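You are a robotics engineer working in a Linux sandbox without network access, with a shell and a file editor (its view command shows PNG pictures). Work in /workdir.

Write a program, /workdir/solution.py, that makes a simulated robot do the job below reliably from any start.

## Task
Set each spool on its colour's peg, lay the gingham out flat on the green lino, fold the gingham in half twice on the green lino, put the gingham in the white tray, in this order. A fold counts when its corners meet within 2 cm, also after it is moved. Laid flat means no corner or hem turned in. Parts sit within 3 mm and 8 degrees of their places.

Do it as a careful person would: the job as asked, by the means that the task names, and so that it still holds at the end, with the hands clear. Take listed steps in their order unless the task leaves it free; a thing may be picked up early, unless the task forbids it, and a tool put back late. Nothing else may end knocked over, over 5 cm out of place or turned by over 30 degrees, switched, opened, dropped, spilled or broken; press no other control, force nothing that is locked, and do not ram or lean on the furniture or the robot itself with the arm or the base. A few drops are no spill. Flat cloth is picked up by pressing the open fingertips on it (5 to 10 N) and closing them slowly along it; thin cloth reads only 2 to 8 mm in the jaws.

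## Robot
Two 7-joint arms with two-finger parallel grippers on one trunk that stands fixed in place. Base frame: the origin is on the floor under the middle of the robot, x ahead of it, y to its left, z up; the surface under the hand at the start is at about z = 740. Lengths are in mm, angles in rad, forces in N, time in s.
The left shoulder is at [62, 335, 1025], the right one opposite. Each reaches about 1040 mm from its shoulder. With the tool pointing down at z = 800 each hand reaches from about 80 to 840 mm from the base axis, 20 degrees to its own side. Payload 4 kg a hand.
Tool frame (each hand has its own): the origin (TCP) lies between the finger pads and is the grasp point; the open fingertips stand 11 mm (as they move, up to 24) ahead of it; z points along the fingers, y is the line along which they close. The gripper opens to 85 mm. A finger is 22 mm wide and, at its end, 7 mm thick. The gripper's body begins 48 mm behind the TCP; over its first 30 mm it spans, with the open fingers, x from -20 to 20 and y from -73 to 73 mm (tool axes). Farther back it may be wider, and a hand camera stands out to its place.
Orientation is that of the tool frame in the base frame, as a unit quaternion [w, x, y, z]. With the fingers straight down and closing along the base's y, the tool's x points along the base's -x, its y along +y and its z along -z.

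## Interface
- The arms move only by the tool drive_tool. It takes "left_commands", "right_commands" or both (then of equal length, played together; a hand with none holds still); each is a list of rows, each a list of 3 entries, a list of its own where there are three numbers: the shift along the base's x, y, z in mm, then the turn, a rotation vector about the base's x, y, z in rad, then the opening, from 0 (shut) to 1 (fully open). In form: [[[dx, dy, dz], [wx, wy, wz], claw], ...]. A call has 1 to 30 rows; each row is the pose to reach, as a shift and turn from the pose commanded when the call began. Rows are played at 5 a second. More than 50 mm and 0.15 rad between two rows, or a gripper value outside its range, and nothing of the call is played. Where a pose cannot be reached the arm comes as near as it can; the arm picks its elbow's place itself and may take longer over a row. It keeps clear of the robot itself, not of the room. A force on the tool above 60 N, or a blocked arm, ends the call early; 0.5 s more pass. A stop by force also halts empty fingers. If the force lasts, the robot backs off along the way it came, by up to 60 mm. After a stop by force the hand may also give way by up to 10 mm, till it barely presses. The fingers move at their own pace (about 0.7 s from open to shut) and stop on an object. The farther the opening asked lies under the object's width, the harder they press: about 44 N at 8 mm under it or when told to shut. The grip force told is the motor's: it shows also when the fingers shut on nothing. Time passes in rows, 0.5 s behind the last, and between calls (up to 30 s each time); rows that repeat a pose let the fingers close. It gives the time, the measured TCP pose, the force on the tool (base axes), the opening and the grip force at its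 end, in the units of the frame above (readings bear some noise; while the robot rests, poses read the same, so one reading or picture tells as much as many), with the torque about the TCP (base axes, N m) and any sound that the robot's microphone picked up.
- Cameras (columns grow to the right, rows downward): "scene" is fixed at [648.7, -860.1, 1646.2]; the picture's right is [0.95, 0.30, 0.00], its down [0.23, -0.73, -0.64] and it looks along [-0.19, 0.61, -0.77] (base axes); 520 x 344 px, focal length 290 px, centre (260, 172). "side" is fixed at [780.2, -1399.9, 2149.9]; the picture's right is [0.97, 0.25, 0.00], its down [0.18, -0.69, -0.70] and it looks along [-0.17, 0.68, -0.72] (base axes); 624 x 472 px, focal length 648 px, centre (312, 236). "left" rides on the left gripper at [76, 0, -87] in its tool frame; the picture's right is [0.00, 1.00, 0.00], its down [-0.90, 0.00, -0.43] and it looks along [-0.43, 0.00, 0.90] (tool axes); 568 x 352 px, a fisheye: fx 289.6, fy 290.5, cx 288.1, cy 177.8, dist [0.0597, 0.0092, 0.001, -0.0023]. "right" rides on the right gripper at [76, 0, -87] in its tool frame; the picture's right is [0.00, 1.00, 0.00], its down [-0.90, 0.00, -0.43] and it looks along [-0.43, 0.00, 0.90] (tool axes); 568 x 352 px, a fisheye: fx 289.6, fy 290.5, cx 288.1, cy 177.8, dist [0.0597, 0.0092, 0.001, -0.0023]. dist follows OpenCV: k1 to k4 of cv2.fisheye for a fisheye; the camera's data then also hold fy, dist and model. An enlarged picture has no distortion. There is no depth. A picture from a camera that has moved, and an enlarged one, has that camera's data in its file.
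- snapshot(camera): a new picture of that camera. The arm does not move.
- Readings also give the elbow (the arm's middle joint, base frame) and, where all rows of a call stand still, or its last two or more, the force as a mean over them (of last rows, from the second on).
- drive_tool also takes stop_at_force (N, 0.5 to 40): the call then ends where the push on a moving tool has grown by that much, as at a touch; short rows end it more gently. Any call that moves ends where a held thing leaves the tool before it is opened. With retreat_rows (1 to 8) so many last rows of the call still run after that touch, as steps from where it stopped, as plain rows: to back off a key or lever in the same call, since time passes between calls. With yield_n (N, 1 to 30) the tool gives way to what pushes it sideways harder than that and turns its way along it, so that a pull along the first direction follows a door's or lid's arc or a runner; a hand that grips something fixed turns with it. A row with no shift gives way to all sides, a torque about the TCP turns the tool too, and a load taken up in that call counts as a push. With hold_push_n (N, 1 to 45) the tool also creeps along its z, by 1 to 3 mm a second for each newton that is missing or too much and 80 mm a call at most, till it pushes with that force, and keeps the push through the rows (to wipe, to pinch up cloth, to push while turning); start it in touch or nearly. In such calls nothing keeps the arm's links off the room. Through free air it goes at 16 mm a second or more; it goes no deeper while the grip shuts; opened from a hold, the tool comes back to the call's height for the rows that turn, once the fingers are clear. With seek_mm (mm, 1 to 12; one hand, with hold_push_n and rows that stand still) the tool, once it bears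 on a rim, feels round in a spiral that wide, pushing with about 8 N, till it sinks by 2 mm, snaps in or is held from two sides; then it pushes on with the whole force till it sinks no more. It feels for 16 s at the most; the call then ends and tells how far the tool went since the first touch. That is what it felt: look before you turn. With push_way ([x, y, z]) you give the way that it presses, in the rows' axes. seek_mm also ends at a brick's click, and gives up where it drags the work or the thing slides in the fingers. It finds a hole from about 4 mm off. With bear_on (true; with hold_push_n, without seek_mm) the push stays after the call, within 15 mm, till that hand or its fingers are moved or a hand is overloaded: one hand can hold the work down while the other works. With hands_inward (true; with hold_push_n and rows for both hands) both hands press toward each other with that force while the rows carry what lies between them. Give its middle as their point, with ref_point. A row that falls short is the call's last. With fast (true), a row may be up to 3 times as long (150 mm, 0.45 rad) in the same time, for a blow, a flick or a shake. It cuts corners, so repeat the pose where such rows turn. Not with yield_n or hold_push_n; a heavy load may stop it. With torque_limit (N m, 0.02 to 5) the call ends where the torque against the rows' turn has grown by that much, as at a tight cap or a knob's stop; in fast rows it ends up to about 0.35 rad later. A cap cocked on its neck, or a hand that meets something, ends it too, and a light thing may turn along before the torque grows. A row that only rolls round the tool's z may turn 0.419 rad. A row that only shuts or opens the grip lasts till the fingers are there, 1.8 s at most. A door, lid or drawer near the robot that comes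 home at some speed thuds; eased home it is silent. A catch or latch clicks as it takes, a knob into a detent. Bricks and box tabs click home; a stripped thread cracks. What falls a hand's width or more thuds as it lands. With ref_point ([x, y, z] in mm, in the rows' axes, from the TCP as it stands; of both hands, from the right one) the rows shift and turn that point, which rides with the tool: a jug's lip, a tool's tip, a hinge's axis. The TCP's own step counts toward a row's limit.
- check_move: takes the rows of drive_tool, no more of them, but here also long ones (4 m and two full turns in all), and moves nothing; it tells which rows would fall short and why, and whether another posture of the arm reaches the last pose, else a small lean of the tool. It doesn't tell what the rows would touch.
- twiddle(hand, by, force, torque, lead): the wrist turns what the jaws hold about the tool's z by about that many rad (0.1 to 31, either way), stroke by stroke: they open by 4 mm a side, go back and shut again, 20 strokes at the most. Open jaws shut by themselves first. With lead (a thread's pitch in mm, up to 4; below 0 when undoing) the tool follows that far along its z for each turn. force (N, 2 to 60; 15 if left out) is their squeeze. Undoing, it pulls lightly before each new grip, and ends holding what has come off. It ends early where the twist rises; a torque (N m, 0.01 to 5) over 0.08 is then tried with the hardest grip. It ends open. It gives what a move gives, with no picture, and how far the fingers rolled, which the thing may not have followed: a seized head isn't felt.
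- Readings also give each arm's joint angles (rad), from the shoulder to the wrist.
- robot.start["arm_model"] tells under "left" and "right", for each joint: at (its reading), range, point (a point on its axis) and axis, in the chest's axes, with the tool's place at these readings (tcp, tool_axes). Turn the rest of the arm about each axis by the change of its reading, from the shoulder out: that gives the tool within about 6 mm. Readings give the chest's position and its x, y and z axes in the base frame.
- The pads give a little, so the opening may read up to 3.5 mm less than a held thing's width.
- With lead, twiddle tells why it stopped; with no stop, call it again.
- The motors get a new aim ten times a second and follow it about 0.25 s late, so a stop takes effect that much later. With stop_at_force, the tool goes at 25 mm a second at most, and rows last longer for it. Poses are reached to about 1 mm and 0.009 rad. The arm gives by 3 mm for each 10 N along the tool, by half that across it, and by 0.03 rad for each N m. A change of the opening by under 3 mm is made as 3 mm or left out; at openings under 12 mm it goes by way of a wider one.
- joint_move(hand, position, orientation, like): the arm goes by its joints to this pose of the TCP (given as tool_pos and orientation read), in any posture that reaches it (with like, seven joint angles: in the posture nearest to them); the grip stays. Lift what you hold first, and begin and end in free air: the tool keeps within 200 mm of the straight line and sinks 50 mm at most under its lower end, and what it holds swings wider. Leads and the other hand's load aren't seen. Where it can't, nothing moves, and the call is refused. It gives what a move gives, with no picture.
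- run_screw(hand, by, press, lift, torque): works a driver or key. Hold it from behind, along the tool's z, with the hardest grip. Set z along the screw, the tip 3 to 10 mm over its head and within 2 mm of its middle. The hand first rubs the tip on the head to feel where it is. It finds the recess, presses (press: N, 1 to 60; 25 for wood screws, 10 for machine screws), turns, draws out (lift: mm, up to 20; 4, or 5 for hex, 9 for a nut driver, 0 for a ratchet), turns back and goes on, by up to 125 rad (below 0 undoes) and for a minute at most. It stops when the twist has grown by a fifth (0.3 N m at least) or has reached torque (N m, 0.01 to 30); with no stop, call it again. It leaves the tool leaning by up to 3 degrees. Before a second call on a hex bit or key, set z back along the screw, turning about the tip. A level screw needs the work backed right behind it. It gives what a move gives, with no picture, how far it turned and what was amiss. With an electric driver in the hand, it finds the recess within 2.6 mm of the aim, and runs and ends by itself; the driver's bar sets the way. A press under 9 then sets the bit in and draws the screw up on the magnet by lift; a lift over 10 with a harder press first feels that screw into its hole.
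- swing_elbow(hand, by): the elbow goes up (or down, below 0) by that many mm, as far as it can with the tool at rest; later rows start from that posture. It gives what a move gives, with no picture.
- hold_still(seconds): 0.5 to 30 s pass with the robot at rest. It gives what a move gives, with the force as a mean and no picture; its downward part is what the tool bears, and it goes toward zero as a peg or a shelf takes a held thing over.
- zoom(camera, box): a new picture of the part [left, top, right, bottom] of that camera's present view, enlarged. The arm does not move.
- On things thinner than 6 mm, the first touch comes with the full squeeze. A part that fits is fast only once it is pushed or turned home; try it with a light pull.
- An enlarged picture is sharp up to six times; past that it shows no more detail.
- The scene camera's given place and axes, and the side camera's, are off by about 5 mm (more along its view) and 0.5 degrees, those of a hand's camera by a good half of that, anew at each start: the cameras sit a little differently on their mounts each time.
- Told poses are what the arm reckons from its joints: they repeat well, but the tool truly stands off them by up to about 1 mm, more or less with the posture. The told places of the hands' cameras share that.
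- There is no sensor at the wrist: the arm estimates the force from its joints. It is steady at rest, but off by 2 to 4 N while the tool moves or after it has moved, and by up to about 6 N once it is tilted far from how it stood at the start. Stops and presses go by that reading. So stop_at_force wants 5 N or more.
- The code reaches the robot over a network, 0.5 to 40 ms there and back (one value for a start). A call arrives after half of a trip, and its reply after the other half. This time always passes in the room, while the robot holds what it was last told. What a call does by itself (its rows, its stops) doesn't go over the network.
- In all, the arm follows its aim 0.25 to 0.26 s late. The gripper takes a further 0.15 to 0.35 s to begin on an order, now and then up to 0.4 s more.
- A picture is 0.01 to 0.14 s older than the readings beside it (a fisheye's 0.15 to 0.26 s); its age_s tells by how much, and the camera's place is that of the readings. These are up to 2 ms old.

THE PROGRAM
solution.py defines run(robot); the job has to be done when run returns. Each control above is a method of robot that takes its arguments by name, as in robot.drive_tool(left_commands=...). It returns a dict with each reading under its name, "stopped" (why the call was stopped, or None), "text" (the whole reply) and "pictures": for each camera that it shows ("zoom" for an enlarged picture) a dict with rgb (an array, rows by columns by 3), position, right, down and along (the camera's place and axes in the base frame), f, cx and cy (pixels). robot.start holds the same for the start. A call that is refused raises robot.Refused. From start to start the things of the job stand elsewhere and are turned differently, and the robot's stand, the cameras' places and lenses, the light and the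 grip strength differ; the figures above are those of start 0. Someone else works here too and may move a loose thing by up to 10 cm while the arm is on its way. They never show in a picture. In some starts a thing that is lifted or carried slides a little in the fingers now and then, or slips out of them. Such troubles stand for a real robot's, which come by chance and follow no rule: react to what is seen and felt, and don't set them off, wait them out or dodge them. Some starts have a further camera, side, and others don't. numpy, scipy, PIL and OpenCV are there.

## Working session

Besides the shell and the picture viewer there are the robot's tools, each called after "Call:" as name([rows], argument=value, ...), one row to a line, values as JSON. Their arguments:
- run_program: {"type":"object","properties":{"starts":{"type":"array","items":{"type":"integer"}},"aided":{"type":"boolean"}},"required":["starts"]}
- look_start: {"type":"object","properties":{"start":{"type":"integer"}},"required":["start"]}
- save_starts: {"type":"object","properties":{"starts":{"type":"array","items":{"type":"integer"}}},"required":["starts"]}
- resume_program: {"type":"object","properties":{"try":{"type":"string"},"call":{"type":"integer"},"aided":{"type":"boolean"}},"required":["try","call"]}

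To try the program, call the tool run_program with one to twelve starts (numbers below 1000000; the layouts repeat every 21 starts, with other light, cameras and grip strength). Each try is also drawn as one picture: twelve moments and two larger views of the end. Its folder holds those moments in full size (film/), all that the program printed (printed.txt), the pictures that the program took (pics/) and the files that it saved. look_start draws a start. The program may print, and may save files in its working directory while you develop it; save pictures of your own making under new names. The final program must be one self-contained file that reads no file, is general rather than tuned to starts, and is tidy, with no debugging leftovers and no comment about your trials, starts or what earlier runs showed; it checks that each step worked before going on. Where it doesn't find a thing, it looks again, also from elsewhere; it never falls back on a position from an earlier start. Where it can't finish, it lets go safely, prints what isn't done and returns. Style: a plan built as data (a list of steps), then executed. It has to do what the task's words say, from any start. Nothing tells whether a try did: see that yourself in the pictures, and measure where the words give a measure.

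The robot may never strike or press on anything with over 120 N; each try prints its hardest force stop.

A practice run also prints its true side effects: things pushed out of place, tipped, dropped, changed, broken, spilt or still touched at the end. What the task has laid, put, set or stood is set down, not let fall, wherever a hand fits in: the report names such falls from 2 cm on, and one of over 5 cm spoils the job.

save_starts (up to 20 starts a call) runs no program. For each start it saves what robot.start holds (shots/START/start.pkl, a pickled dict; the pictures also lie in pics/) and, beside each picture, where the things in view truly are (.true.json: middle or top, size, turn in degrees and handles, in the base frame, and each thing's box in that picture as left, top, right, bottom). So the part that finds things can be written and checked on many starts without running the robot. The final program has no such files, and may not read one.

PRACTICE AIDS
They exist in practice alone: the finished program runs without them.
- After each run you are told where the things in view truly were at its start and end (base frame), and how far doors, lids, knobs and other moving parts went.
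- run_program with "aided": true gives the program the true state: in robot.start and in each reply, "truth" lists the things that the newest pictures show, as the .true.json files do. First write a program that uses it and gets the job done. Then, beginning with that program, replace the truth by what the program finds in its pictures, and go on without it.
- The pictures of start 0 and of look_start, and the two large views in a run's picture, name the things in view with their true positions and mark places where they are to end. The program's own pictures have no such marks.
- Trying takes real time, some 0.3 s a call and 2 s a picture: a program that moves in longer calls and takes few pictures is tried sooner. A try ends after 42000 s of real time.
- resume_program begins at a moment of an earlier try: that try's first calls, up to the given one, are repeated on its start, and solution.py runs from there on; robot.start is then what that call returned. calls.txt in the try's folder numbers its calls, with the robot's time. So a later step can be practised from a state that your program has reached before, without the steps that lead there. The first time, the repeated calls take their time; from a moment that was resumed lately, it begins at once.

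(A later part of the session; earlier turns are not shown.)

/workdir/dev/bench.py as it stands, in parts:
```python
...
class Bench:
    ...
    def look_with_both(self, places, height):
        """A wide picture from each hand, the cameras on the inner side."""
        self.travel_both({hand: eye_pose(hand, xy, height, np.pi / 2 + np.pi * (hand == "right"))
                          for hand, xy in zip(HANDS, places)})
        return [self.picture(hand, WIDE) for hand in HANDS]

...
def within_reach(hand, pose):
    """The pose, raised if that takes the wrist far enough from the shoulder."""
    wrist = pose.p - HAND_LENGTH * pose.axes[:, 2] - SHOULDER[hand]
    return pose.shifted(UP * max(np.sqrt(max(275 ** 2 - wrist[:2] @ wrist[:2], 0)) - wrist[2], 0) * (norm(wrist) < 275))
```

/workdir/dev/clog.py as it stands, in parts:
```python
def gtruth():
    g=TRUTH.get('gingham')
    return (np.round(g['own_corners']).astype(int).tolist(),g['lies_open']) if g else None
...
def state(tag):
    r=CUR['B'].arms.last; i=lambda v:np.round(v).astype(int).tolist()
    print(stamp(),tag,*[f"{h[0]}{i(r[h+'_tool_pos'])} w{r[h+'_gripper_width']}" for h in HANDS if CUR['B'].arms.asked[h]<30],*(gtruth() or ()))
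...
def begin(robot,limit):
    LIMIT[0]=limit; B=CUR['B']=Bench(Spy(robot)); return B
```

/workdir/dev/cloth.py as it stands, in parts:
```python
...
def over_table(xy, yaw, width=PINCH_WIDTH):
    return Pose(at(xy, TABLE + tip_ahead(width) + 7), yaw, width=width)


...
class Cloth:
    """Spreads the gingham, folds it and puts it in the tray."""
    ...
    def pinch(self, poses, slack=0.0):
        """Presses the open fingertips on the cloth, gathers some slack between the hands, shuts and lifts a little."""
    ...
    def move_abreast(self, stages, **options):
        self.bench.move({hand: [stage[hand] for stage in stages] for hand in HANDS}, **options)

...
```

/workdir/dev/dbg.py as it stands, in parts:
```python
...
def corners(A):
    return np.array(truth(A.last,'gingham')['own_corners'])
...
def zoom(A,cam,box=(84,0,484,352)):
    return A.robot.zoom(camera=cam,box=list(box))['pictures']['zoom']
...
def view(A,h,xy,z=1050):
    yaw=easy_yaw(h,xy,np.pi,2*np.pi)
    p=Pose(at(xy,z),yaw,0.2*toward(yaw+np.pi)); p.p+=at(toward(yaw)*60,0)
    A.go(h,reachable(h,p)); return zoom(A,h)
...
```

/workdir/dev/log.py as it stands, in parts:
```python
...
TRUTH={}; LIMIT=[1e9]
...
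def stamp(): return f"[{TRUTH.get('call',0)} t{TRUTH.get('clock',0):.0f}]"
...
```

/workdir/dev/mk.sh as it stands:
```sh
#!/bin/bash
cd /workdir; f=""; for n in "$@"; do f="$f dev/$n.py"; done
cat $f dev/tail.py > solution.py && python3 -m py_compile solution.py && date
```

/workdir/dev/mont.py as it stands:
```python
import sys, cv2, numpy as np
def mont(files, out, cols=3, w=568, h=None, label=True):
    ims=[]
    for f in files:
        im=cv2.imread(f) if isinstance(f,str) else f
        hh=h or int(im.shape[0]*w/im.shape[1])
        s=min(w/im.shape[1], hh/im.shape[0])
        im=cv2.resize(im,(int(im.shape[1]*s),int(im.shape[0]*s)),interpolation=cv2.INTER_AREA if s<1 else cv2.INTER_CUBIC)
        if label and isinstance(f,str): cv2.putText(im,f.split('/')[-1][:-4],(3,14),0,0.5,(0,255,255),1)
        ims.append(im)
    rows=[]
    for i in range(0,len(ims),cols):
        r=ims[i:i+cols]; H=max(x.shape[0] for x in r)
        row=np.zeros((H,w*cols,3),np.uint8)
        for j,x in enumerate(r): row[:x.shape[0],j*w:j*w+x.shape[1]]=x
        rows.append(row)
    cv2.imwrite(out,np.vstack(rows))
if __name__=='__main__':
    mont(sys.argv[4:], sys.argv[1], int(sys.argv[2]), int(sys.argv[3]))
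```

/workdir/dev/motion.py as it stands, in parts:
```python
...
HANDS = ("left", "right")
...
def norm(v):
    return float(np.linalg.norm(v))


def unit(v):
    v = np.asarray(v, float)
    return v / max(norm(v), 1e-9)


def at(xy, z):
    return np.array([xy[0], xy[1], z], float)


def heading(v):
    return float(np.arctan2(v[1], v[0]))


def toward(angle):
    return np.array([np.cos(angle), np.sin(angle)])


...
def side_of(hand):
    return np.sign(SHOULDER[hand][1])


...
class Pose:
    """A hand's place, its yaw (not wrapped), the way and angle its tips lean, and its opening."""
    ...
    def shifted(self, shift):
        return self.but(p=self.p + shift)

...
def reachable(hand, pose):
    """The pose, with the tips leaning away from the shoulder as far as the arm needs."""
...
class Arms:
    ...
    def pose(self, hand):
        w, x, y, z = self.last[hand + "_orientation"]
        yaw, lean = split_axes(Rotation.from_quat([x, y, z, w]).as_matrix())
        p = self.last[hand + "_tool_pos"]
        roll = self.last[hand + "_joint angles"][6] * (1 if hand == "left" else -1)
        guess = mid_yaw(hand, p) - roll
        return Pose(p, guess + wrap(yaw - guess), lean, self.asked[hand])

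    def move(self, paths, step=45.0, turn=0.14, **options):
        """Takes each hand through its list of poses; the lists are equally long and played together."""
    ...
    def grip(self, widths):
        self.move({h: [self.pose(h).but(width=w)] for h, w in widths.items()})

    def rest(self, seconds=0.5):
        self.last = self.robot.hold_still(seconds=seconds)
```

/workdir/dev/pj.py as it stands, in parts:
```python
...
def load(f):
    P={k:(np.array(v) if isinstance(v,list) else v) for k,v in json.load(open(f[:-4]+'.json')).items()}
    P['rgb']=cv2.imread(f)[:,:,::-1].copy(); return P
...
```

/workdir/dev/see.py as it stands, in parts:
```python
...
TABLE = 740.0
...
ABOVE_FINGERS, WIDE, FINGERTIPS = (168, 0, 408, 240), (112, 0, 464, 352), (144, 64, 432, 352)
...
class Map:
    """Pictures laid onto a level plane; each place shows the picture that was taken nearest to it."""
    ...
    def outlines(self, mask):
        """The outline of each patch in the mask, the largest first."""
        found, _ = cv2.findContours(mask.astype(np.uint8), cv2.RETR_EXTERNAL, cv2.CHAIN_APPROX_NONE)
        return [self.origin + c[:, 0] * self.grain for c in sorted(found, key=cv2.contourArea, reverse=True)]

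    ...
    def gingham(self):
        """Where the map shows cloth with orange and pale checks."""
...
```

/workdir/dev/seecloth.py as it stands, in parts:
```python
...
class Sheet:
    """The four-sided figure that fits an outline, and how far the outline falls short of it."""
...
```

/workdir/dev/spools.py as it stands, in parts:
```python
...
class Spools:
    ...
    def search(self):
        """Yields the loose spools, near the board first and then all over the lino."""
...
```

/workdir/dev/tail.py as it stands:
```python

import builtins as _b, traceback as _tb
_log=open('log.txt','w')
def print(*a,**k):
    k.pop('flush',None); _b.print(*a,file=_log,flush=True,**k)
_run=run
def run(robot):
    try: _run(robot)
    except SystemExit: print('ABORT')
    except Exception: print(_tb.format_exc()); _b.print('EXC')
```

```bash
cd /workdir; for s in 8 18; do echo == $s; cut -c1-200 runs/034_start$s/log.txt | grep -v ' close\|stretch'; done
```

```text
== 8
variant 0 [[-0.449, 0.157, -0.037, 1.609, 0.007, 1.381, 0.007], [-0.454, 0.152, -0.042, 1.616, 0.007, 1.374, 0.007]]
[21 t50] {'left': array([-0.2,  1.4, -3.8]), 'right': array([0.8, 3.2, 0.1])}
place [510. -47.] 40.0 780
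[31 t66] see [([810, 101], 0.7, 12)] 0.27
  sheet [275.4 242.5 175.5 166. ] 37.4 0.304 False
[34 t79] heap l[770, 242, 790] w2.4 [[782, 199, 742], [794, 111, 761], [795, 103, 766], [672, 289, 741]] 0.26
[37 t92] trailed l[675, 157, 800] w2.4 [[489, 23, 741], [564, -81, 741], [521, 56, 743], [555, 107, 745]] 0.31
[40 t96] see [([490, 24], 0.81, 1), ([565, -82], 0.81, 2), ([670, -82], 0.24, 106)] 0.31
  next [565.3 -82. ] 0.81 263
[47 t111] pinched l[675, 158, 800] w2.4 r[570, -37, 786] w2.8 [[491, 6, 741], [562, -68, 741], [519, 60, 741], [554, 99, 749]] 0.31
[49 t113] released r[571, -37, 786] w2.8 [[491, 6, 741], [562, -67, 741], [513, 61, 741], [553, 99, 749]] 0.31
[53 t128] trailed r[675, -202, 800] w2.8 [[412, -62, 741], [646, -189, 749], [394, -97, 741], [416, 111, 746]] 0.41
[56 t132] see [([394, -99], 0.85, 2), ([413, 114], 0.77, 4), ([502, 137], 0.07, 90), ([582, -177], 0.06, 65)] 0.41
  next [412.7 113.9] 0.77 411
[63 t142] pinched l[433, 71, 788] w9.2 r[675, -202, 800] w2.8 [[412, -62, 741], [646, -189, 750], [394, -97, 741], [417, 95, 742]] 0.4
[65 t149] taut l[204, 173, 1125] w9.2 r[205, -267, 1125] w2.8 [[198, -36, 892], [194, -285, 1062], [181, -34, 900], [227, 190, 1086]] 0.18
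[66 t155] laid l[672, 212, 798] w9.2 r[672, -226, 798] w2.8 [[490, -3, 741], [664, -259, 752], [491, 4, 742], [686, 231, 770]] 0.39
[68 t157] released l[672, 213, 799] w9.2 [[488, 17, 741], [748, -183, 761], [489, 22, 742], [677, 232, 772]] 0.42
[71 t161] see [([485, 19], 0.62, 3), ([579, 132], 0.12, 141)] 0.42
  next [485.3  18.7] 0.62 269
[78 t177] pinched l[672, 213, 799] w9.2 r[522, 46, 788] w2.4 [[483, 17, 741], [744, -185, 760], [500, 40, 742], [678, 234, 774]] 0.41
[81 t185] taut l[205, 99, 1125] w5.2 r[205, -192, 1125] w2.4 [[146, 133, 819], [235, -190, 767], [193, -203, 1074], [223, 103, 1122]] 0.09
[82 t191] laid l[671, 94, 799] w2.8 r[671, -187, 800] w2.4 [[408, 157, 741], [366, -196, 741], [659, -211, 758], [688, 104, 797]] 0.82
[84 t193] released [[408, 157, 741], [368, -195, 741], [742, -223, 741], [731, 121, 745]] 0.92
[89 t200] see [([407, 158], 0.82, 2), ([743, -223], 0.8, 1), ([367, -194], 0.79, 2), ([731, 127], 0.58, 6)] 0.92
  sheet [382.8 351.9 324.4 353.9] 5.9 0.957 False
[99 t218] pinched l[409, 90, 788] w2.8 r[385, -130, 788] w2.8 [[398, 104, 741], [374, -147, 741], [734, -229, 741], [731, 122, 745]] 0.86
[101 t225] taut l[780, 76, 1125] w2.8 r[780, -170, 1125] w2.8 [[798, 68, 1074], [796, -155, 1077], [816, -220, 780], [831, 112, 785]] 0.11
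[102 t230] laid l[348, 75, 799] w3.2 r[347, -170, 799] w3.2 [[338, 74, 746], [339, -170, 745], [703, -228, 741], [705, 123, 746]] 0.92
[103 t232] lowered l[340, 54, 768] w2.8 r[342, -148, 770] w2.8 [[329, 82, 746], [331, -176, 742], [697, -230, 741], [698, 125, 746]] 0.89
[106 t236] smoothed [[333, 134, 741], [330, -222, 743], [699, -229, 741], [699, 125, 746]] 0.98
[111 t242] see [([700, 127], 0.83, 3), ([701, -228], 0.83, 3), ([331, 134], 0.81, 2), ([330, -221], 0.77, 1)] 0.98
  sheet [378.8 354.7 371.4 350.9] 5.1 1.02 True
[121 t256] pinched l[691, 59, 784] w2.4 r[692, -161, 786] w2.4 [[337, 134, 741], [334, -223, 743], [705, -179, 741], [699, 83, 744]] 0.92
[123 t262] taut l[205, 74, 1126] w2.4 r[205, -168, 1125] w2.4 [[160, 136, 775], [158, -208, 766], [217, -170, 1073], [213, 75, 1072]] 0.13
[124 t268] laid l[672, 75, 798] w2.4 r[671, -168, 797] w2.4 [[315, 138, 741], [311, -218, 743], [681, -178, 744], [680, 87, 747]] 0.92
[125 t269] lowered l[680, 50, 770] w2.4 r[681, -145, 771] w2.4 [[322, 139, 741], [319, -219, 743], [692, -172, 741], [689, 79, 741]] 0.89
[128 t273] smoothed [[318, 138, 741], [320, -217, 743], [694, -215, 742], [688, 137, 744]] 0.98
[133 t279] see [([695, -213], 0.79, 2), ([690, 140], 0.75, 4), ([320, -217], 0.46, 0), ([318, 139], 0.32, 1)] 0.98
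  sheet [381.1 352.8 368.  354.9] 4.1 1.023 True
[143 t298] pinched l[327, 72, 788] w2.8 r[328, -152, 789] w2.4 [[315, 86, 741], [318, -169, 741], [687, -217, 742], [685, 139, 744]] 0.91
[145 t304] taut l[780, 77, 1126] w2.8 r[780, -171, 1125] w2.4 [[800, 69, 1076], [796, -163, 1074], [849, -216, 786], [828, 113, 782]] 0.13
[146 t310] laid l[349, 76, 799] w3.2 r[349, -170, 800] w2.4 [[340, 71, 746], [340, -171, 745], [703, -231, 742], [707, 124, 743]] 0.92
[147 t311] lowered l[340, 55, 768] w2.8 r[339, -148, 768] w2.4 [[332, 83, 741], [329, -177, 744], [696, -232, 741], [698, 126, 744]] 0.9
[150 t315] smoothed [[333, 134, 741], [327, -219, 745], [697, -231, 742], [700, 125, 743]] 0.98
[155 t321] see [([701, 128], 0.85, 3), ([330, 135], 0.83, 3), ([699, -229], 0.79, 3), ([327, -217], 0.75, 2)] 0.98
  sheet [379.4 352.6 374.6 353. ] 4.7 1.025 True
[155 t321] FLAT [[ 324.7 -218.8]
 [ 704.  -229. ]
 [ 702.5  123.6]
 [ 328.   134.2]] 1017.7787184715271
== 18
variant 2 [[-0.517, 0.157, -0.117, 1.609, 0.019, 1.381, -0.007], [-0.454, 0.154, -0.042, 1.613, 0.007, 1.377, 0.012]]
[21 t50] {'left': array([ 1.5, -2.5,  0. ]), 'right': array([-0.8,  1.4,  1.7])}
place [510. -93.] 38.0 780
[31 t66] see [([613, 319], 0.13, 20)] 0.24
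  sheet [162.7 165.7 235.8 219.4] 45.5 0.26 False
[34 t76] heap l[685, 206, 791] w3.3 [[712, 169, 744], [735, 79, 758], [737, 116, 783], [628, 303, 741]] 0.24
[37 t88] trailed l[675, 111, 800] w3.3 [[466, -138, 742], [606, 5, 741], [726, 29, 741], [396, -35, 754]] 0.36
[40 t93] see [([469, -137], 0.36, 3), ([390, -20], 0.06, 16)] 0.36
  next [ 469.  -137.3] 0.36 323
[47 t105] pinched l[675, 112, 800] w3.3 r[483, -104, 789] w0.0 [[460, -140, 742], [606, 5, 741], [727, 29, 741], [397, -36, 754]] 0.36
gingham: the cloth is not in the fingers; looking again
[59 t125] see [([722, 133], 0.41, 102), ([728, 35], 0.36, 4), ([460, -138], 0.32, 2), ([389, -24], 0.04, 15)] 0.38
  sheet [323.  157.8 353.5 180.2] 45.2 0.403 False
[67 t139] pinched l[681, 124, 787] w3.0 [[462, -137, 742], [608, 6, 741], [737, 45, 741], [402, -25, 754]] 0.38
[70 t151] trailed l[675, 111, 800] w2.2 [[405, -160, 741], [522, -13, 741], [685, 77, 741], [454, -120, 743]] 0.33
[73 t156] see [([402, -157], 0.83, 4), ([406, -37], 0.74, 96), ([501, -184], 0.21, 79), ([572, 65], 0.07, 93)] 0.33
  next [405.6 -36.6] 0.74 307
[80 t172] pinched l[674, 111, 800] w2.2 r[440, -31, 790] w2.2 [[404, -159, 741], [522, -13, 741], [694, 81, 741], [439, -102, 743]] 0.32
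[82 t178] taut l[205, 47, 1126] w2.2 r[205, -232, 1125] w2.2 [[245, -236, 830], [179, 61, 859], [246, 72, 1042], [245, -262, 1062]] 0.17
[83 t184] laid l[672, 45, 798] w2.2 r[672, -230, 799] w2.2 [[421, -239, 741], [468, 111, 741], [718, 59, 741], [700, -260, 741]] 0.77
[85 t186] released [[421, -239, 741], [469, 111, 741], [723, 58, 741], [702, -260, 741]] 0.79
[90 t192] see [([418, -236], 0.84, 5), ([469, 114], 0.72, 3), ([711, -274], 0.14, 17), ([739, 74], 0.14, 22)] 0.79
  sheet [333.6 321.8 301.9 361.3] 19.6 0.825 False
[100 t210] pinched l[468, 60, 786] w1.5 r[436, -187, 789] w1.5 [[417, -216, 741], [487, 81, 742], [723, 59, 741], [702, -260, 741]] 0.76
[102 t216] taut l[780, 43, 1126] w1.5 r[779, -230, 1125] w1.5 [[788, -263, 1075], [815, 59, 1093], [813, 112, 810], [781, -236, 765]] 0.14
[103 t222] laid l[348, 44, 798] w1.5 r[348, -230, 799] w1.5 [[335, -256, 741], [364, 65, 751], [695, 90, 741], [703, -264, 741]] 0.95
[104 t223] lowered l[340, 30, 770] w1.5 r[341, -216, 769] w0.0 [[333, -271, 741], [347, 58, 741], [691, 93, 741], [702, -264, 741]] 0.95
[107 t227] smoothed [[338, -294, 741], [317, 60, 741], [684, 89, 741], [703, -264, 741]] 0.98
[112 t234] see [([334, -289], 0.81, 6), ([684, 93], 0.81, 4), ([705, -265], 0.75, 2), ([317, 63], 0.73, 3)] 0.98
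  sheet [379.9 353.2 371.1 355.2] 6.0 1.024 True
[122 t249] pinched l[676, 37, 787] w1.1 r[693, -213, 787] w1.9 [[354, -297, 741], [322, 58, 741], [691, 52, 749], [683, -230, 741]] 0.92
[124 t256] taut l[205, 45, 1126] w1.1 r[205, -231, 1126] w1.9 [[240, -250, 792], [233, -5, 741], [231, 46, 1099], [202, -250, 1085]] 0.14
[125 t262] laid l[672, 45, 799] w1.1 r[673, -230, 799] w1.9 [[333, -306, 741], [369, 11, 741], [673, 56, 750], [662, -244, 750]] 0.91
[126 t263] lowered l[681, 31, 771] w1.1 r[680, -217, 769] w1.9 [[339, -307, 741], [374, 10, 741], [679, 53, 741], [675, -244, 741]] 0.9
[129 t266] smoothed [[336, -306, 741], [375, 11, 741], [675, 79, 741], [694, -270, 741]] 0.96
[134 t272] see [([677, 82], 0.8, 4), ([331, -303], 0.37, 5), ([697, -272], 0.34, 3), ([353, 57], 0.05, 51)] 0.96
  sheet [372.8 344.2 373.1 359.1] 39.8 0.997 False
[144 t287] pinched l[667, 29, 786] w2.2 r[683, -220, 787] w2.2 [[335, -306, 741], [378, 12, 741], [678, 34, 746], [693, -224, 746]] 0.9
[146 t293] taut l[204, 44, 1125] w2.2 r[204, -230, 1125] w2.2 [[229, -263, 773], [213, 70, 774], [216, 45, 1085], [215, -227, 1085]] 0.12
[147 t299] laid l[672, 43, 798] w2.2 r[672, -229, 799] w2.2 [[315, -272, 741], [317, 84, 741], [683, 47, 759], [682, -232, 758]] 0.93
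[148 t300] lowered l[680, 30, 769] w2.2 r[680, -217, 769] w2.2 [[320, -273, 741], [322, 84, 741], [692, 45, 741], [691, -232, 741]] 0.93
[151 t304] smoothed [[319, -273, 741], [322, 84, 741], [692, 83, 741], [692, -270, 741]] 0.98
[156 t310] see [([316, -269], 0.82, 5), ([322, 88], 0.79, 4), ([694, 86], 0.76, 3), ([693, -270], 0.72, 1)] 0.98
  sheet [378.6 353.2 372.9 356.4] 5.6 1.029 True
[156 t310] FLAT [[ 311.1 -269.4]
 [ 689.7 -267.5]
 [ 693.4   85.6]
 [ 320.5   86.9]] 829.390615940094
```

```bash
cd /workdir && for s in 5 3; do echo == $s; cut -c1-190 runs/034_start$s/log.txt | grep -v ' close\|stretch'; done; python3 dev/mont.py view/m.png 5 330 runs/034_start8/v{089,111,133,155}.jpg runs/034_start18/v{090,112,134,156}.jpg runs/034_start5/v*.jpg
```

```text
== 5
variant 1 [[-0.471, 0.154, -0.061, 1.611, 0.01, 1.379, 0.005], [-0.459, 0.157, -0.051, 1.609, 0.01, 1.379, 0.003]]
[21 t53] {'left': array([-0.1, -3.5, -2.2]), 'right': array([ 2.3, -1.3, -1.9])}
place [ 510. -183.] 16.0 780
[31 t68] see [([612, 267], 0.1, 20)] 0.24
  sheet [165.1 174.6 220.5 229.8] 41.0 0.267 False
[34 t82] heap l[684, 154, 790] w2.8 [[712, 120, 744], [737, 31, 759], [738, 68, 784], [628, 254, 741]] 0.24
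[37 t94] trailed l[675, 22, 800] w2.8 [[403, -224, 742], [578, -135, 741], [739, -53, 746], [398, -124, 747]] 0.35
[40 t98] see [([403, -227], 0.67, 3), ([394, -110], 0.07, 15)] 0.35
  next [ 403.2 -227.2] 0.67 369
[47 t114] pinched l[675, 22, 800] w2.8 r[447, -214, 790] w2.0 [[401, -231, 753], [581, -134, 741], [738, -54, 746], [397, -123, 748]] 0.36
[49 t117] released r[447, -215, 789] w2.0 [[400, -232, 754], [582, -135, 741], [735, -56, 741], [395, -120, 745]] 0.38
[53 t135] trailed r[676, -338, 800] w2.0 [[718, -282, 771], [506, -176, 742], [392, -119, 741], [597, -236, 751]] 0.3
[56 t140] see [([350, -113], 0.25, 42), ([654, -226], 0.07, 57)] 0.3
  next [ 350.3 -113.1] 0.25 396
[63 t155] pinched l[378, -150, 788] w4.0 r[676, -338, 800] w2.0 [[717, -282, 772], [506, -176, 742], [398, -145, 762], [597, -236, 751]] 0.28
[65 t164] taut l[203, 28, 1126] w3.6 r[205, -394, 1125] w2.0 [[269, -371, 1093], [208, -206, 946], [222, 27, 1099], [196, -138, 882]] 0.14
[66 t169] laid l[672, 51, 800] w3.6 r[672, -362, 799] w2.0 [[696, -312, 765], [547, -173, 741], [691, 51, 773], [467, -96, 743]] 0.42
[68 t172] released l[673, 54, 799] w3.6 [[706, -280, 778], [559, -158, 741], [692, 55, 772], [471, -87, 743]] 0.44
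[71 t177] see [([470, -87], 0.8, 1), ([578, 10], 0.09, 123)] 0.44
  next [469.7 -87. ] 0.8 247
[78 t194] pinched l[673, 54, 799] w3.6 r[508, -62, 788] w2.8 [[706, -280, 778], [559, -158, 743], [692, 55, 772], [488, -69, 741]] 0.42
[80 t200] taut l[205, -64, 1125] w3.6 r[205, -303, 1124] w2.8 [[210, -299, 770], [195, -52, 819], [224, -65, 1098], [199, -300, 1070]] 0.14
[81 t206] laid l[672, -66, 798] w3.6 r[672, -300, 799] w2.8 [[383, -324, 746], [440, 19, 750], [694, -67, 773], [666, -293, 748]] 0.75
[83 t208] released [[384, -324, 747], [440, 19, 750], [680, -65, 742], [670, -296, 748]] 0.79
[88 t214] see [([383, -323], 0.83, 1), ([437, 22], 0.71, 5), ([716, -18], 0.07, 59), ([693, -352], 0.04, 60)] 0.79
  sheet [346.3 333.9 288.3 353. ] 23.8 0.831 False
[98 t232] pinched l[438, -44, 787] w2.8 r[399, -259, 788] w2.8 [[385, -271, 741], [430, -27, 741], [677, -62, 742], [667, -296, 748]] 0.72
[100 t238] taut l[780, -61, 1126] w2.8 r[779, -305, 1124] w2.8 [[791, -322, 1075], [803, -79, 1085], [812, -19, 793], [806, -338, 782]] 0.12
[101 t243] laid l[348, -61, 798] w2.8 r[348, -304, 799] w2.8 [[337, -306, 744], [340, -57, 745], [697, -6, 757], [702, -354, 741]] 0.91
[102 t244] lowered l[341, -62, 769] w2.8 r[341, -305, 769] w2.8 [[332, -334, 747], [347, -39, 749], [695, -4, 756], [702, -354, 741]] 0.94
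[104 t247] released [[334, -353, 745], [339, -18, 746], [695, -4, 756], [702, -354, 741]] 0.97
[109 t253] see [([707, -356], 0.69, 6), ([336, -351], 0.53, 2), ([704, 4], 0.39, 12), ([335, -20], 0.22, 5)] 0.97
  sheet [378.6 361.2 375.7 340.9] 11.5 1.015 False
[119 t271] pinched l[340, -84, 788] w2.4 r[340, -285, 790] w2.8 [[330, -298, 741], [333, -65, 745], [685, -9, 751], [681, -360, 741]] 0.86
[121 t277] taut l[779, -71, 1126] w2.8 r[780, -295, 1126] w3.2 [[794, -304, 1076], [801, -89, 1084], [808, -37, 788], [820, -370, 807]] 0.1
[122 t283] laid l[350, -72, 800] w2.8 r[349, -294, 798] w3.6 [[341, -300, 744], [341, -63, 749], [700, -25, 746], [689, -378, 741]] 0.88
[123 t284] lowered l[340, -72, 770] w2.8 r[340, -295, 770] w3.6 [[325, -306, 747], [345, -50, 748], [699, -25, 746], [687, -378, 741]] 0.91
[125 t287] released [[321, -335, 742], [347, -39, 744], [698, -25, 746], [687, -378, 741]] 0.93
[130 t293] see [([691, -381], 0.72, 5), ([704, -20], 0.71, 8), ([324, -335], 0.38, 3)] 0.93
  sheet [364.2 367.2 377.2 322. ] 19.0 0.973 False
[140 t312] pinched l[339, -111, 786] w2.8 r[338, -272, 790] w2.8 [[319, -299, 741], [333, -83, 741], [679, -19, 745], [683, -374, 741]] 0.85
[142 t318] taut l[780, -90, 1125] w2.8 r[780, -275, 1126] w2.8 [[787, -287, 1063], [807, -98, 1071], [799, -31, 778], [750, -317, 790]] 0.13
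[143 t323] laid l[348, -90, 799] w2.8 r[348, -276, 799] w2.8 [[340, -304, 741], [350, -73, 741], [688, -9, 741], [620, -321, 741]] 0.72
[144 t324] lowered l[339, -90, 769] w2.8 r[341, -276, 768] w2.8 [[338, -318, 741], [340, -51, 744], [683, -9, 743], [620, -321, 741]] 0.75
[146 t327] released [[347, -334, 741], [333, -37, 742], [684, -9, 742], [620, -321, 741]] 0.79
ABORT
== 3
variant 3 [[-0.557, 0.159, -0.162, 1.611, 0.026, 1.375, -0.01], [-0.464, 0.154, -0.054, 1.613, 0.01, 1.377, 0.002]]
[21 t52] {'left': array([-0.2,  3.9, -5.2]), 'right': array([ 1.5,  1.4, -1.6])}
place [ 510. -119.] 50.0 780
[31 t67] see [([665, 317], 0.11, 17)] 0.24
  sheet [165.2 174.2 233.  221.5] 40.0 0.267 False
[34 t81] heap l[738, 204, 790] w2.9 [[762, 171, 743], [794, 90, 758], [787, 123, 787], [678, 304, 741]] 0.24
[37 t94] trailed l[675, 86, 800] w2.9 [[464, -231, 744], [579, -83, 741], [735, 14, 741], [399, -70, 741]] 0.4
[40 t98] see [([374, -6], 0.4, 69)] 0.4
  next [373.8  -5.7] 0.4 315
[47 t112] pinched l[675, 86, 800] w2.9 r[418, 0, 788] w1.9 [[464, -231, 743], [579, -83, 741], [723, 13, 741], [397, -61, 741]] 0.38
[49 t115] released r[418, 0, 787] w1.9 [[464, -231, 742], [579, -83, 741], [720, 11, 741], [397, -61, 741]] 0.41
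[53 t132] trailed r[676, -274, 799] w1.9 [[552, -132, 741], [357, -28, 746], [480, -138, 743], [710, -238, 742]] 0.46
[56 t137] see [([355, -25], 0.75, 4)] 0.46
  next [354.6 -25. ] 0.75 406
[63 t152] pinched l[370, -70, 788] w2.9 r[675, -274, 800] w1.9 [[552, -132, 741], [360, -53, 741], [480, -137, 745], [710, -238, 742]] 0.44
[65 t159] taut l[205, 94, 1125] w2.9 r[206, -332, 1125] w1.9 [[203, -129, 913], [197, 106, 1076], [231, -145, 880], [256, -347, 1060]] 0.19
[66 t164] laid l[672, 118, 799] w2.9 r[671, -298, 800] w1.9 [[495, -99, 748], [664, 134, 750], [485, -121, 741], [698, -303, 741]] 0.39
[68 t167] released l[673, 121, 799] w2.9 [[488, -67, 747], [664, 148, 765], [486, -98, 741], [688, -250, 741]] 0.47
[71 t170] see [([740, -266], 0.2, 54), ([578, 63], 0.1, 121)] 0.47
  next [ 739.6 -266.1] 0.2 393
[78 t186]   NOT OK {'right': (array([ 740., -213.,  791.]), 2.89, array([0., 0.]), array([ 737., -215.,  783.]), 2.89, [0.253, 1.175, 0.29, 0.717, -0.281, 1.278, -0.302])} None []
gingham: a pose is out of reach; looking again
[91 t207] see [([741, -259], 0.44, 51)] 0.47
  sheet [338.4 252.  237.7 371. ] 44.3 0.505 False
[99 t227] pinched r[740, -214, 784] w3.2 [[494, -73, 747], [683, 155, 764], [491, -105, 741], [692, -237, 745]] 0.46
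[102 t239] trailed r[675, -274, 800] w3.2 [[463, -248, 741], [454, -14, 742], [503, -230, 741], [651, -318, 751]] 0.36
[105 t244] see [([493, 9], 0.65, 45), ([422, -247], 0.25, 41), ([553, -283], 0.04, 72)] 0.36
  next [493.1   8.7] 0.65 337
[112 t260] pinched l[500, -38, 789] w3.5 r[675, -274, 800] w3.2 [[463, -249, 741], [458, -2, 746], [503, -231, 741], [651, -318, 751]] 0.35
[114 t267] taut l[204, 50, 1125] w2.9 r[205, -289, 1125] w3.5 [[176, -72, 927], [178, 90, 1069], [183, -170, 887], [155, -303, 1077]] 0.18
[115 t272] laid l[672, 46, 799] w2.9 r[671, -284, 799] w3.2 [[485, -71, 741], [677, 101, 751], [456, -161, 752], [621, -298, 752]] 0.41
[117 t275] released [[482, -68, 741], [705, 103, 742], [455, -161, 752], [642, -301, 746]] 0.46
[122 t281] see [([449, -162], 0.82, 6), ([713, 106], 0.05, 8)] 0.46
  sheet [294.7 449.9 263.4 132.1] 36.2 0.5 False
[130 t303] pinched r[494, -178, 787] w2.9 [[482, -71, 741], [703, 103, 742], [472, -178, 746], [632, -304, 741]] 0.45
[134 t318] trailed r[675, -274, 800] w2.9 [[407, -46, 741], [468, -135, 741], [696, -278, 755], [532, -112, 741]] 0.31
[137 t323] see [([384, 7], 0.16, 58)] 0.32
  next [384.3   7. ] 0.16 404
ABORT
```

View /workdir/view/m.png

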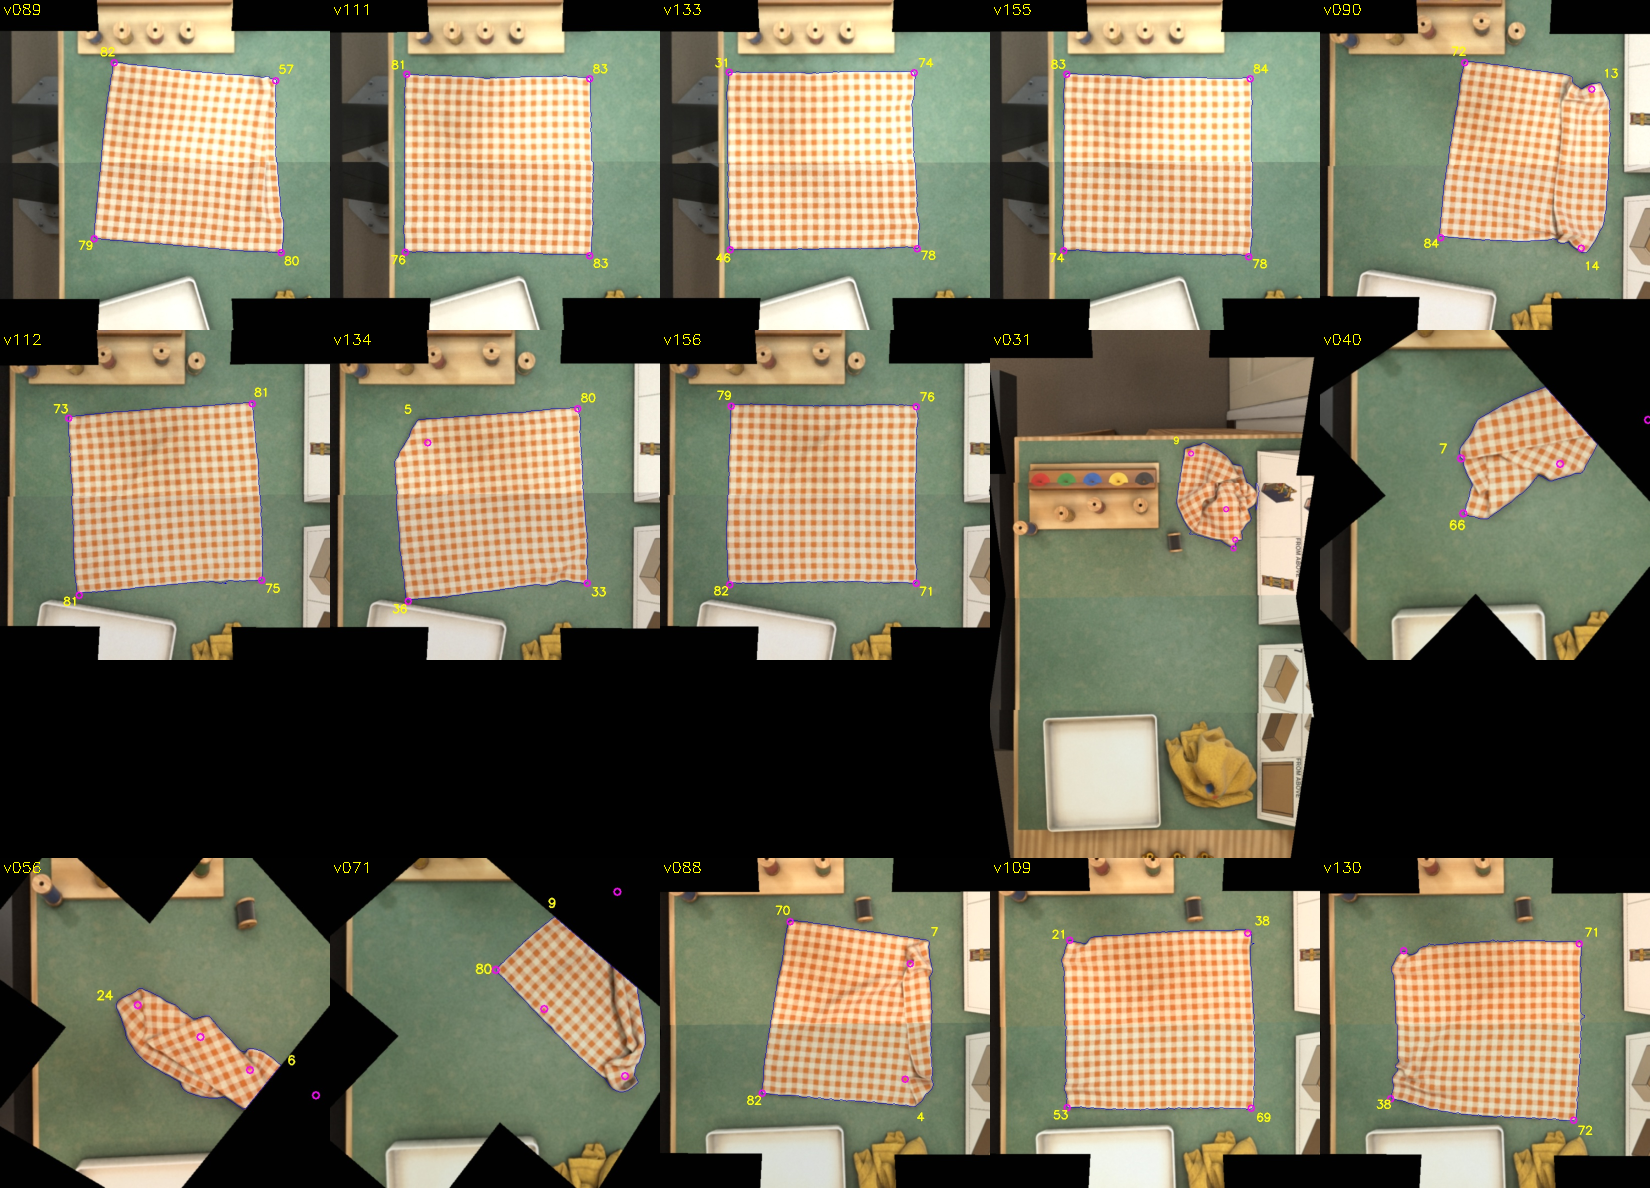

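```bash
cd /workdir && cat > /tmp/per.py <<'E'
import cv2,numpy as np,glob
for f in ['runs/034_start8/v111.jpg','runs/034_start8/v155.jpg','runs/034_start18/v156.jpg','runs/034_start5/v109.jpg']+sorted(glob.glob('runs/019_start18/v*.jpg'))[-1:]:
    im=cv2.imread(f).astype(float); t=np.log(im[...,2]+1)-np.log(im[...,0]+1)
    h=len(t)//2; c=t[h-150:h+150,h-150:h+150]; c=c-c.mean(); c*=np.outer(np.hanning(300),np.hanning(300))
    F=abs(np.fft.fftshift(np.fft.fft2(c,(4096,4096)))); k=(np.arange(4096)-2048)/4096; KX,KY=np.meshgrid(k,k); R=np.hypot(KX,KY)
    out=[]
    for m in (KX>abs(KY)*2,KY>abs(KX)*2):
        i=np.argmax(F*(m&(R>1/30)&(R<1/14))); out.append(round(1/R.flat[i],2))
    print(f,out)
E
python3 /tmp/per.py; grep -h "gingham" -A12 shots/0/pics/*left*.true.json shots/0/*.true.json 2>/dev/null | head -40; python3 - <<'E'
import json,glob
for s in range(0,42):
    for f in glob.glob(f'/workdir/shots/{s}/**/*.true.json',recursive=True):
        d=json.load(open(f)); d=d if isinstance(d,list) else d.get('things',d)
        g=[t for t in d if t['name']=='gingham']
        if g: print(s,{k:v for k,v in g[0].items() if k not in('box','name','own_corners')}); break
    if s>7: break
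E
```

```text
runs/034_start8/v111.jpg [np.float64(21.67), np.float64(20.9)]
runs/034_start8/v155.jpg [np.float64(21.67), np.float64(21.0)]
runs/034_start18/v156.jpg [np.float64(21.67), np.float64(21.33)]
runs/034_start5/v109.jpg [np.float64(21.78), np.float64(21.09)]
runs/019_start18/v168.jpg [np.float64(21.67), np.float64(21.33)]
{"time_s": 0.0, "things": [{"name": "red linen spool", "centre": [565.0, 176.0, 769.0], "size": [30.0, 30.0, 42.0], "yaw": 163.0, "tilt": 0, "foot_top_z": [748.0, 790.0], "box": [125, 119, 161, 153]}, {"name": "green linen spool", "centre": [574.0, 238.0, 769.0], "size": [30.0, 30.0, 42.0], "yaw": -177.0, "tilt": 0, "foot_top_z": [748.0, 790.0], "box": [170, 124, 204, 158]}, {"name": "blue linen spool", "centre": [334.0, 231.0, 769.0], "size": [30.0, 30.0, 42.0], "yaw": -153.0, "tilt": 0, "foot_top_z": [748.0, 790.0], "box": [141, -81, 193, -34]}, {"name": "yellow linen spool", "centre": [383.0, 207.0, 769.0], "size": [30.0, 30.0, 42.0], "yaw": -90.0, "tilt": 0, "foot_top_z": [748.0, 790.0], "box": [125, -35, 173, 8]}, {"name": "black linen spool", "centre": [503.0, 207.0, 769.0], "size": [30.0, 30.0, 42.0], "yaw": -90.0, "tilt": 0, "foot_top_z": [748.0, 790.0], "box": [138, 71, 177, 104]}, {"name": "gingham", "centre": [723.0, 247.0, 761.0], "corners": [[607.0, 245.0, 742.0], [740.0, 115.0, 752.0], [805.0, 255.0, 756.0], [651.0, 370.0, 746.0]], "top_z": 814.0, "own_corners": [[741.0, 226.0, 743.0], [740.0, 115.0, 752.0], [776.0, 162.0, 754.0], [647.0, 346.0, 741.0]], "lies_open": 0.26, "box": [136, 154, 291, 283]}, {"name": "green lino", "top": [540.0, -85.0, 740.0], "size": [950.0, 580.0], "yaw": -90.0}, {"name": "fabric tray", "top": [432.0, -390.0, 744.0], "size": [252.0, 252.0], "yaw": -80.0}, {"name": "thread stand", "centre": [443.0, 295.0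, 772.0], "size": [56.0, 296.0, 48.0], "yaw": -90.0, "tilt": 0, "foot_top_z": [748.0, 796.0], "box": [174, -96, 263, 152]}, {"name": "thread board", "centre": [443.0, 255.0, 744.0], "size": [160.0, 310.0, 8.0], "yaw": -90.0, "tilt": 0, "foot_top_z": [740.0, 748.0], "box": [96, -96, 271, 155]}]}
0 {'centre': [723.0, 247.0, 761.0], 'corners': [[607.0, 245.0, 742.0], [740.0, 115.0, 752.0], [805.0, 255.0, 756.0], [651.0, 370.0, 746.0]], 'top_z': 814.0, 'lies_open': 0.26}
1 {'centre': [727.0, 241.0, 766.0], 'corners': [[640.0, 326.0, 768.0], [761.0, 115.0, 762.0], [792.0, 158.0, 741.0], [716.0, 341.0, 747.0]], 'top_z': 816.0, 'lies_open': 0.17}
2 {'centre': [795.0, 300.0, 761.0], 'corners': [[697.0, 274.0, 748.0], [830.0, 175.0, 754.0], [875.0, 306.0, 758.0], [710.0, 417.0, 754.0]], 'top_z': 799.0, 'lies_open': 0.24}
3 {'centre': [745.0, 200.0, 761.0], 'corners': [[647.0, 174.0, 748.0], [780.0, 75.0, 754.0], [825.0, 207.0, 758.0], [660.0, 317.0, 754.0]], 'top_z': 799.0, 'lies_open': 0.24}
4 {'centre': [675.0, 192.0, 767.0], 'corners': [[582.0, 254.0, 741.0], [698.0, 64.0, 761.0], [735.0, 113.0, 751.0], [689.0, 279.0, 765.0]], 'top_z': 819.0, 'lies_open': 0.16}
5 {'centre': [695.0, 150.0, 761.0], 'corners': [[597.0, 124.0, 748.0], [730.0, 25.0, 754.0], [775.0, 157.0, 758.0], [610.0, 267.0, 754.0]], 'top_z': 799.0, 'lies_open': 0.24}
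6 {'centre': [729.0, 203.0, 760.0], 'corners': [[607.0, 303.0, 741.0], [737.0, 75.0, 755.0], [815.0, 193.0, 750.0], [749.0, 316.0, 748.0]], 'top_z': 812.0, 'lies_open': 0.27}
7 {'centre': [727.0, 222.0, 763.0], 'corners': [[624.0, 319.0, 741.0], [766.0, 82.0, 760.0], [808.0, 205.0, 765.0], [703.0, 338.0, 760.0]], 'top_z': 811.0, 'lies_open': 0.2}
8 {'centre': [778.0, 235.0, 759.0], 'corners': [[653.0, 309.0, 744.0], [798.0, 100.0, 763.0], [864.0, 233.0, 755.0], [794.0, 349.0, 742.0]], 'top_z': 795.0, 'lies_open': 0.27}
```

```bash
cd /workdir && grep -h "\]\] 0\.9[6-9]\|\]\] 1\.0" runs/0[12]*/log.txt runs/03[0-3]*/log.txt 2>/dev/null | python3 -c "
import sys,re,numpy as np
seen=set()
for l in sys.stdin:
    m=re.search(r'(\[\[\d.*?\]\]) ([\d.]+)',l)
    if not m: continue
    try: c=np.array(eval(m.group(1)))[:,:2]
    except: continue
    if c.shape!=(4,2): continue
    k=tuple((c//6).ravel())
    if k in seen: continue
    seen.add(k)
    d=np.roll(c,-1,0)-c
    print(np.round(np.linalg.norm(d,axis=1)), '01 along', 'x' if abs(d[0,0])>abs(d[0,1]) else 'y', m.group(2))
" | head -40
```

```text
[344. 359. 343. 373.] 01 along y 0.98
[345. 360. 347. 372.] 01 along y 0.99
[347. 339. 347. 350.] 01 along y 0.96
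[345. 339. 347. 349.] 01 along y 0.96
[347. 359. 337. 354.] 01 along y 0.99
```

```bash
cd /workdir
sed -n 104,113p runs/034_start8/calls.txt | cut -c1-150; cat dev/e19.py dev/e18.py | head -50
```

```text
104 233.3 s drive_tool
105 235.0 s drive_tool
106 236.2 s drive_tool
107 240.1 s drive_tool
108 241.1 s hold_still
109 241.1 s zoom
110 242.2 s hold_still
111 242.2 s zoom
112 247.0 s drive_tool
113 248.0 s hold_still
def run(robot):
    n=int(os.getcwd().split('/')[-1][:3]); t0=time.time(); B,C,A=start(robot)
    W,HEM,SD,SHUT={30:(32,11,35,0),31:(32,11,35,3.0)}[n]
    for H in (4,4,4):
        T=TC()[:,:2]; near=sorted(np.argsort(T[:,0])[:2],key=lambda i:-T[i,1]); I=dict(zip(HANDS,near))
        rl=lambda:{h[0]+str(I[h]):np.round(TC()[I[h]]-A.pose(h).p).tolist() for h in HANDS}
        e={h:unit(T[I[other(h)]]-T[I[h]]) for h in HANDS}; f=unit(T.mean(0)-T[near].mean(0))
        P={h:pinch_pose(h,T[I[h]]+SD*e[h]+HEM*f,f,W) for h in HANDS}
        B.travel_both(P); A.move({h:[P[h].shifted(-5*UP)]*4 for h in HANDS},hold_push_n=6)
        A.move({h:[A.pose(h).but(width=SHUT)] for h in HANDS},hold_push_n=6)
        B.move({h:[A.pose(h).shifted(25*UP)] for h in HANDS}); state('pinched'); print(' grip',[A.last[h+'_finger_force'] for h in HANDS])
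        Y={h:np.pi/2+np.pi*round((A.pose(h).yaw-np.pi/2)/np.pi) for h in HANDS}; gap=356-2*SD-3; y=-93
        mv=lambda pts,**k: C.move_abreast([{h:within_reach(h,p.but(width=SHUT)) for h,p in C.abreast([x,y],740+z,gap,Y).items()} for x,z in pts],**k)
        mv(((380,150),(360,300),(280,395),(200,395)),step=35); A.rest(1.0); print(' rel',rl(),[A.last[h+'_finger_force'] for h in HANDS],[A.opening(h) for h in HANDS]); peek(B)
        mv(((215,375),(320,320),(600,62),(668,24+H)),step=25)
        A.grip({h:34 for h in HANDS}); A.rest(0.5); print(' open',rl()); peek(B)
        B.move({h:[A.pose(h).shifted([50,0,0]),A.pose(h).shifted([55,0,20]),A.pose(h).shifted([20,0,45])] for h in HANDS},step=18); A.rest(); peek(B,box=(204,110,372,278))
        T=TC(); print(stamp(),'done',H,gtruth(),[round(norm(T[i]-T[i-1])) for i in range(4)])
    dump(); print(time.time()-t0)
def run(robot):
    n=int(os.getcwd().split('/')[-1][:3]); t0=time.time(); B,C,A=start(robot)
    W,HEM,SD,SHUT={27:(28,9,14,0),28:(28,9,14,3.2)}[n]
    for H in (8,16,3):
        T=TC()[:,:2]
        far={'left':T[2],'right':T[3]}; e={'left':unit(T[3]-T[2]),'right':unit(T[2]-T[3])}; f=unit(T[0]+T[1]-T[2]-T[3])
        P={h:pinch_pose(h,far[h]+SD*e[h]+HEM*f,f,W) for h in HANDS}
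        B.travel_both(P); A.move({h:[P[h].shifted(-5*UP)]*4 for h in HANDS},hold_push_n=6); z0={h:A.pose(h).p[2] for h in HANDS}; print(' press',z0,[A.force(h) for h in HANDS])
        A.move({h:[A.pose(h).but(width=SHUT)] for h in HANDS},hold_push_n=6)
        B.move({h:[A.pose(h).shifted(25*UP)] for h in HANDS}); state('pinched'); print(' grip',[A.last[h+'_finger_force'] for h in HANDS])
        Y={h:A.pose(h).yaw for h in HANDS}; gap=norm(A.pose('left').p-A.pose('right').p); y=(A.pose('left').p[1]+A.pose('right').p[1])/2
        mv=lambda pts,**k: C.move_abreast([{h:p.but(width=SHUT) for h,p in C.abreast([x,y],740+z,gap,Y).items()} for x,z in pts],**k)
        mv(((640,120),(520,180)),step=35); A.rest(); print(' rel',rel(A,TC()))
        mv(((640,70),(675,25+H)),step=25); print(' rel',rel(A,TC()))
        A.grip({h:50 for h in HANDS}); A.rest(1.0); print(' open',rel(A,TC())); peek(B)
        B.move({h:[A.pose(h).shifted(45*UP)] for h in HANDS},step=25); A.rest(); peek(B,box=(204,110,372,278))
        T=TC(); print(stamp(),'done',H,gtruth(),[round(norm(T[i]-T[i-1])) for i in range(4)])
    dump(); print(time.time()-t0)
```

```bash
cd /workdir && cat > dev/x.py <<'E'
import os
def TC(): return np.array(TRUTH['gingham']['own_corners'],float)
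KNOWN={'8':([-.2,1.4,-3.8],[.8,3.2,.1],[510.,-47]),'18':([1.5,-2.5,0],[-.8,1.4,1.7],[510.,-93])}
RUN=int(os.getcwd().split('/')[-1][:3])
def start(robot):
    B=begin(robot,2000); l,r,p=KNOWN[os.getcwd().split('start')[-1].split('_')[0]]; B.offsets={'left':np.array(l),'right':np.array(r)}
    C=Cloth(B); C.place=np.array(p); C.far_end=780; return B,C,B.arms
PICS=[]
def peek(B,hands=HANDS,box=(204,130,372,298)):
    for h in hands:
        PICS.append(cv2.resize(B.robot.zoom(camera=h,box=list(box))['pictures']['zoom']['rgb'][:,:,::-1],(330,330),interpolation=cv2.INTER_AREA))
def wide(B,xy,half=230,cam='side'):
    s=B.robot.start['pictures'].get(cam) or SIDECAM
    d=np.array(xy,float)-s['position']; u=np.array([d@s['right'],d@s['down']])/(d@s['along'])*s['f']+[s['cx'],s['cy']]; r=half*s['f']/(d@s['along'])
    PICS.append(cv2.resize(B.robot.zoom(camera=cam,box=[int(v) for v in (*(u-r),*(u+r))])['pictures']['zoom']['rgb'][:,:,::-1],(330,330),interpolation=cv2.INTER_AREA))
def top(view): PICS.append(cv2.resize(np.ascontiguousarray(view.rgb[::-1,:,::-1].clip(0,255).astype(np.uint8)),(330,330),interpolation=cv2.INTER_AREA))
def dump(cols=5):
    P=PICS+[np.zeros_like(PICS[0])]*(-len(PICS)%cols)
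    cv2.imwrite('peek.jpg',np.vstack([np.hstack(P[i:i+cols]) for i in range(0,len(P),cols)]))
def miss():
    T=TC(); D=np.linalg.norm(T[:,None]-T[None],axis=-1); return np.round(np.sort(D[np.triu_indices(4,1)])).astype(int).tolist()
E
cat > dev/e22.py <<'E'
def pair_at(middle,z,gap,turn,yaws):
    P={h:Pose(at(middle+side_of(h)*gap/2*toward(turn),TABLE+z),turn+yaws[h],width=0) for h in HANDS}
    return {h:reachable(h,within_reach(h,p)) for h,p in P.items()}
def middles(sheet,yaws,inset=(10,10),W=40):
    c=sheet.corners; mids=(c+np.roll(c,-1,0))/2; i=int(np.argmax(mids[:,1])); l,r=mids[i],mids[(i+2)%4]; e=unit(l-r); t=heading(e)
    return {'left':over_table(l-inset[0]*e,t+yaws['left'],W),'right':over_table(r+inset[1]*e,t+yaws['right'],W)}
def lift_lay(B,C,yaws,end,turn,way,hang=190,taut=3,drag=290):
    A=B.arms; l,r=(A.pose(h).p[:2] for h in HANDS); m=(l+r)/2; gap=norm(l-r)+taut; t0=heading(l-r); s=end-drag*way
    C.move_abreast([pair_at(m,z,gap,t0,yaws) for z in (120,hang+25)],step=30)
    C.move_abreast([pair_at(m+t*(s-m),hang+25,gap,t0+t*(turn-t0),yaws) for t in np.linspace(0,1,7)[1:]],step=35); A.rest(1.0); state('hang'); peek(B,box=WIDE)
    C.move_abreast([pair_at(p,z,gap,turn,yaws) for p,z in ((s,hang+6),(s+55*way,hang-22),(end-30*way,50),(end,30))],step=22); state('laid')
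    A.grip({h:34 for h in HANDS}); B.move({h:[A.pose(h).shifted(at(12*way,25)),A.pose(h).shifted(at(15*way,60))] for h in HANDS},step=20); state('free')
def look(B,C,xy,h=400):
    pics=B.look_with_both([xy+[0,115*side_of(h)] for h in HANDS],470); view=Map(pics,TABLE+3,xy,250); top(view); o=view.outlines(view.gingham())[0]; s=Sheet(o)
    print(stamp(),'sheet',s.corners.round().tolist(),s.sides,round(s.flaw,1),'miss',miss(),gtruth()); return s
def run(robot):
    B,C,A=start(robot); s=look(B,C,C.place)
    Y={'left':np.pi,'right':np.pi}
    C.pinch(middles(s,Y))
    lift_lay(B,C,Y,C.place+[-10,90],0.0,np.array([0,1.]))
    s=look(B,C,C.place); dump()
    Y={'left':np.pi,'right':0}
    C.pinch(middles(s,Y)); peek(B)
    lift_lay(B,C,Y,C.place+[70,0],np.pi/2,np.array([1.,0]),hang=180)
    s=look(B,C,C.place); dump()
E
dev/mk.sh motion see seecloth bench cloth log clog x e22
```

```text
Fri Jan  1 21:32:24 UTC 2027
```

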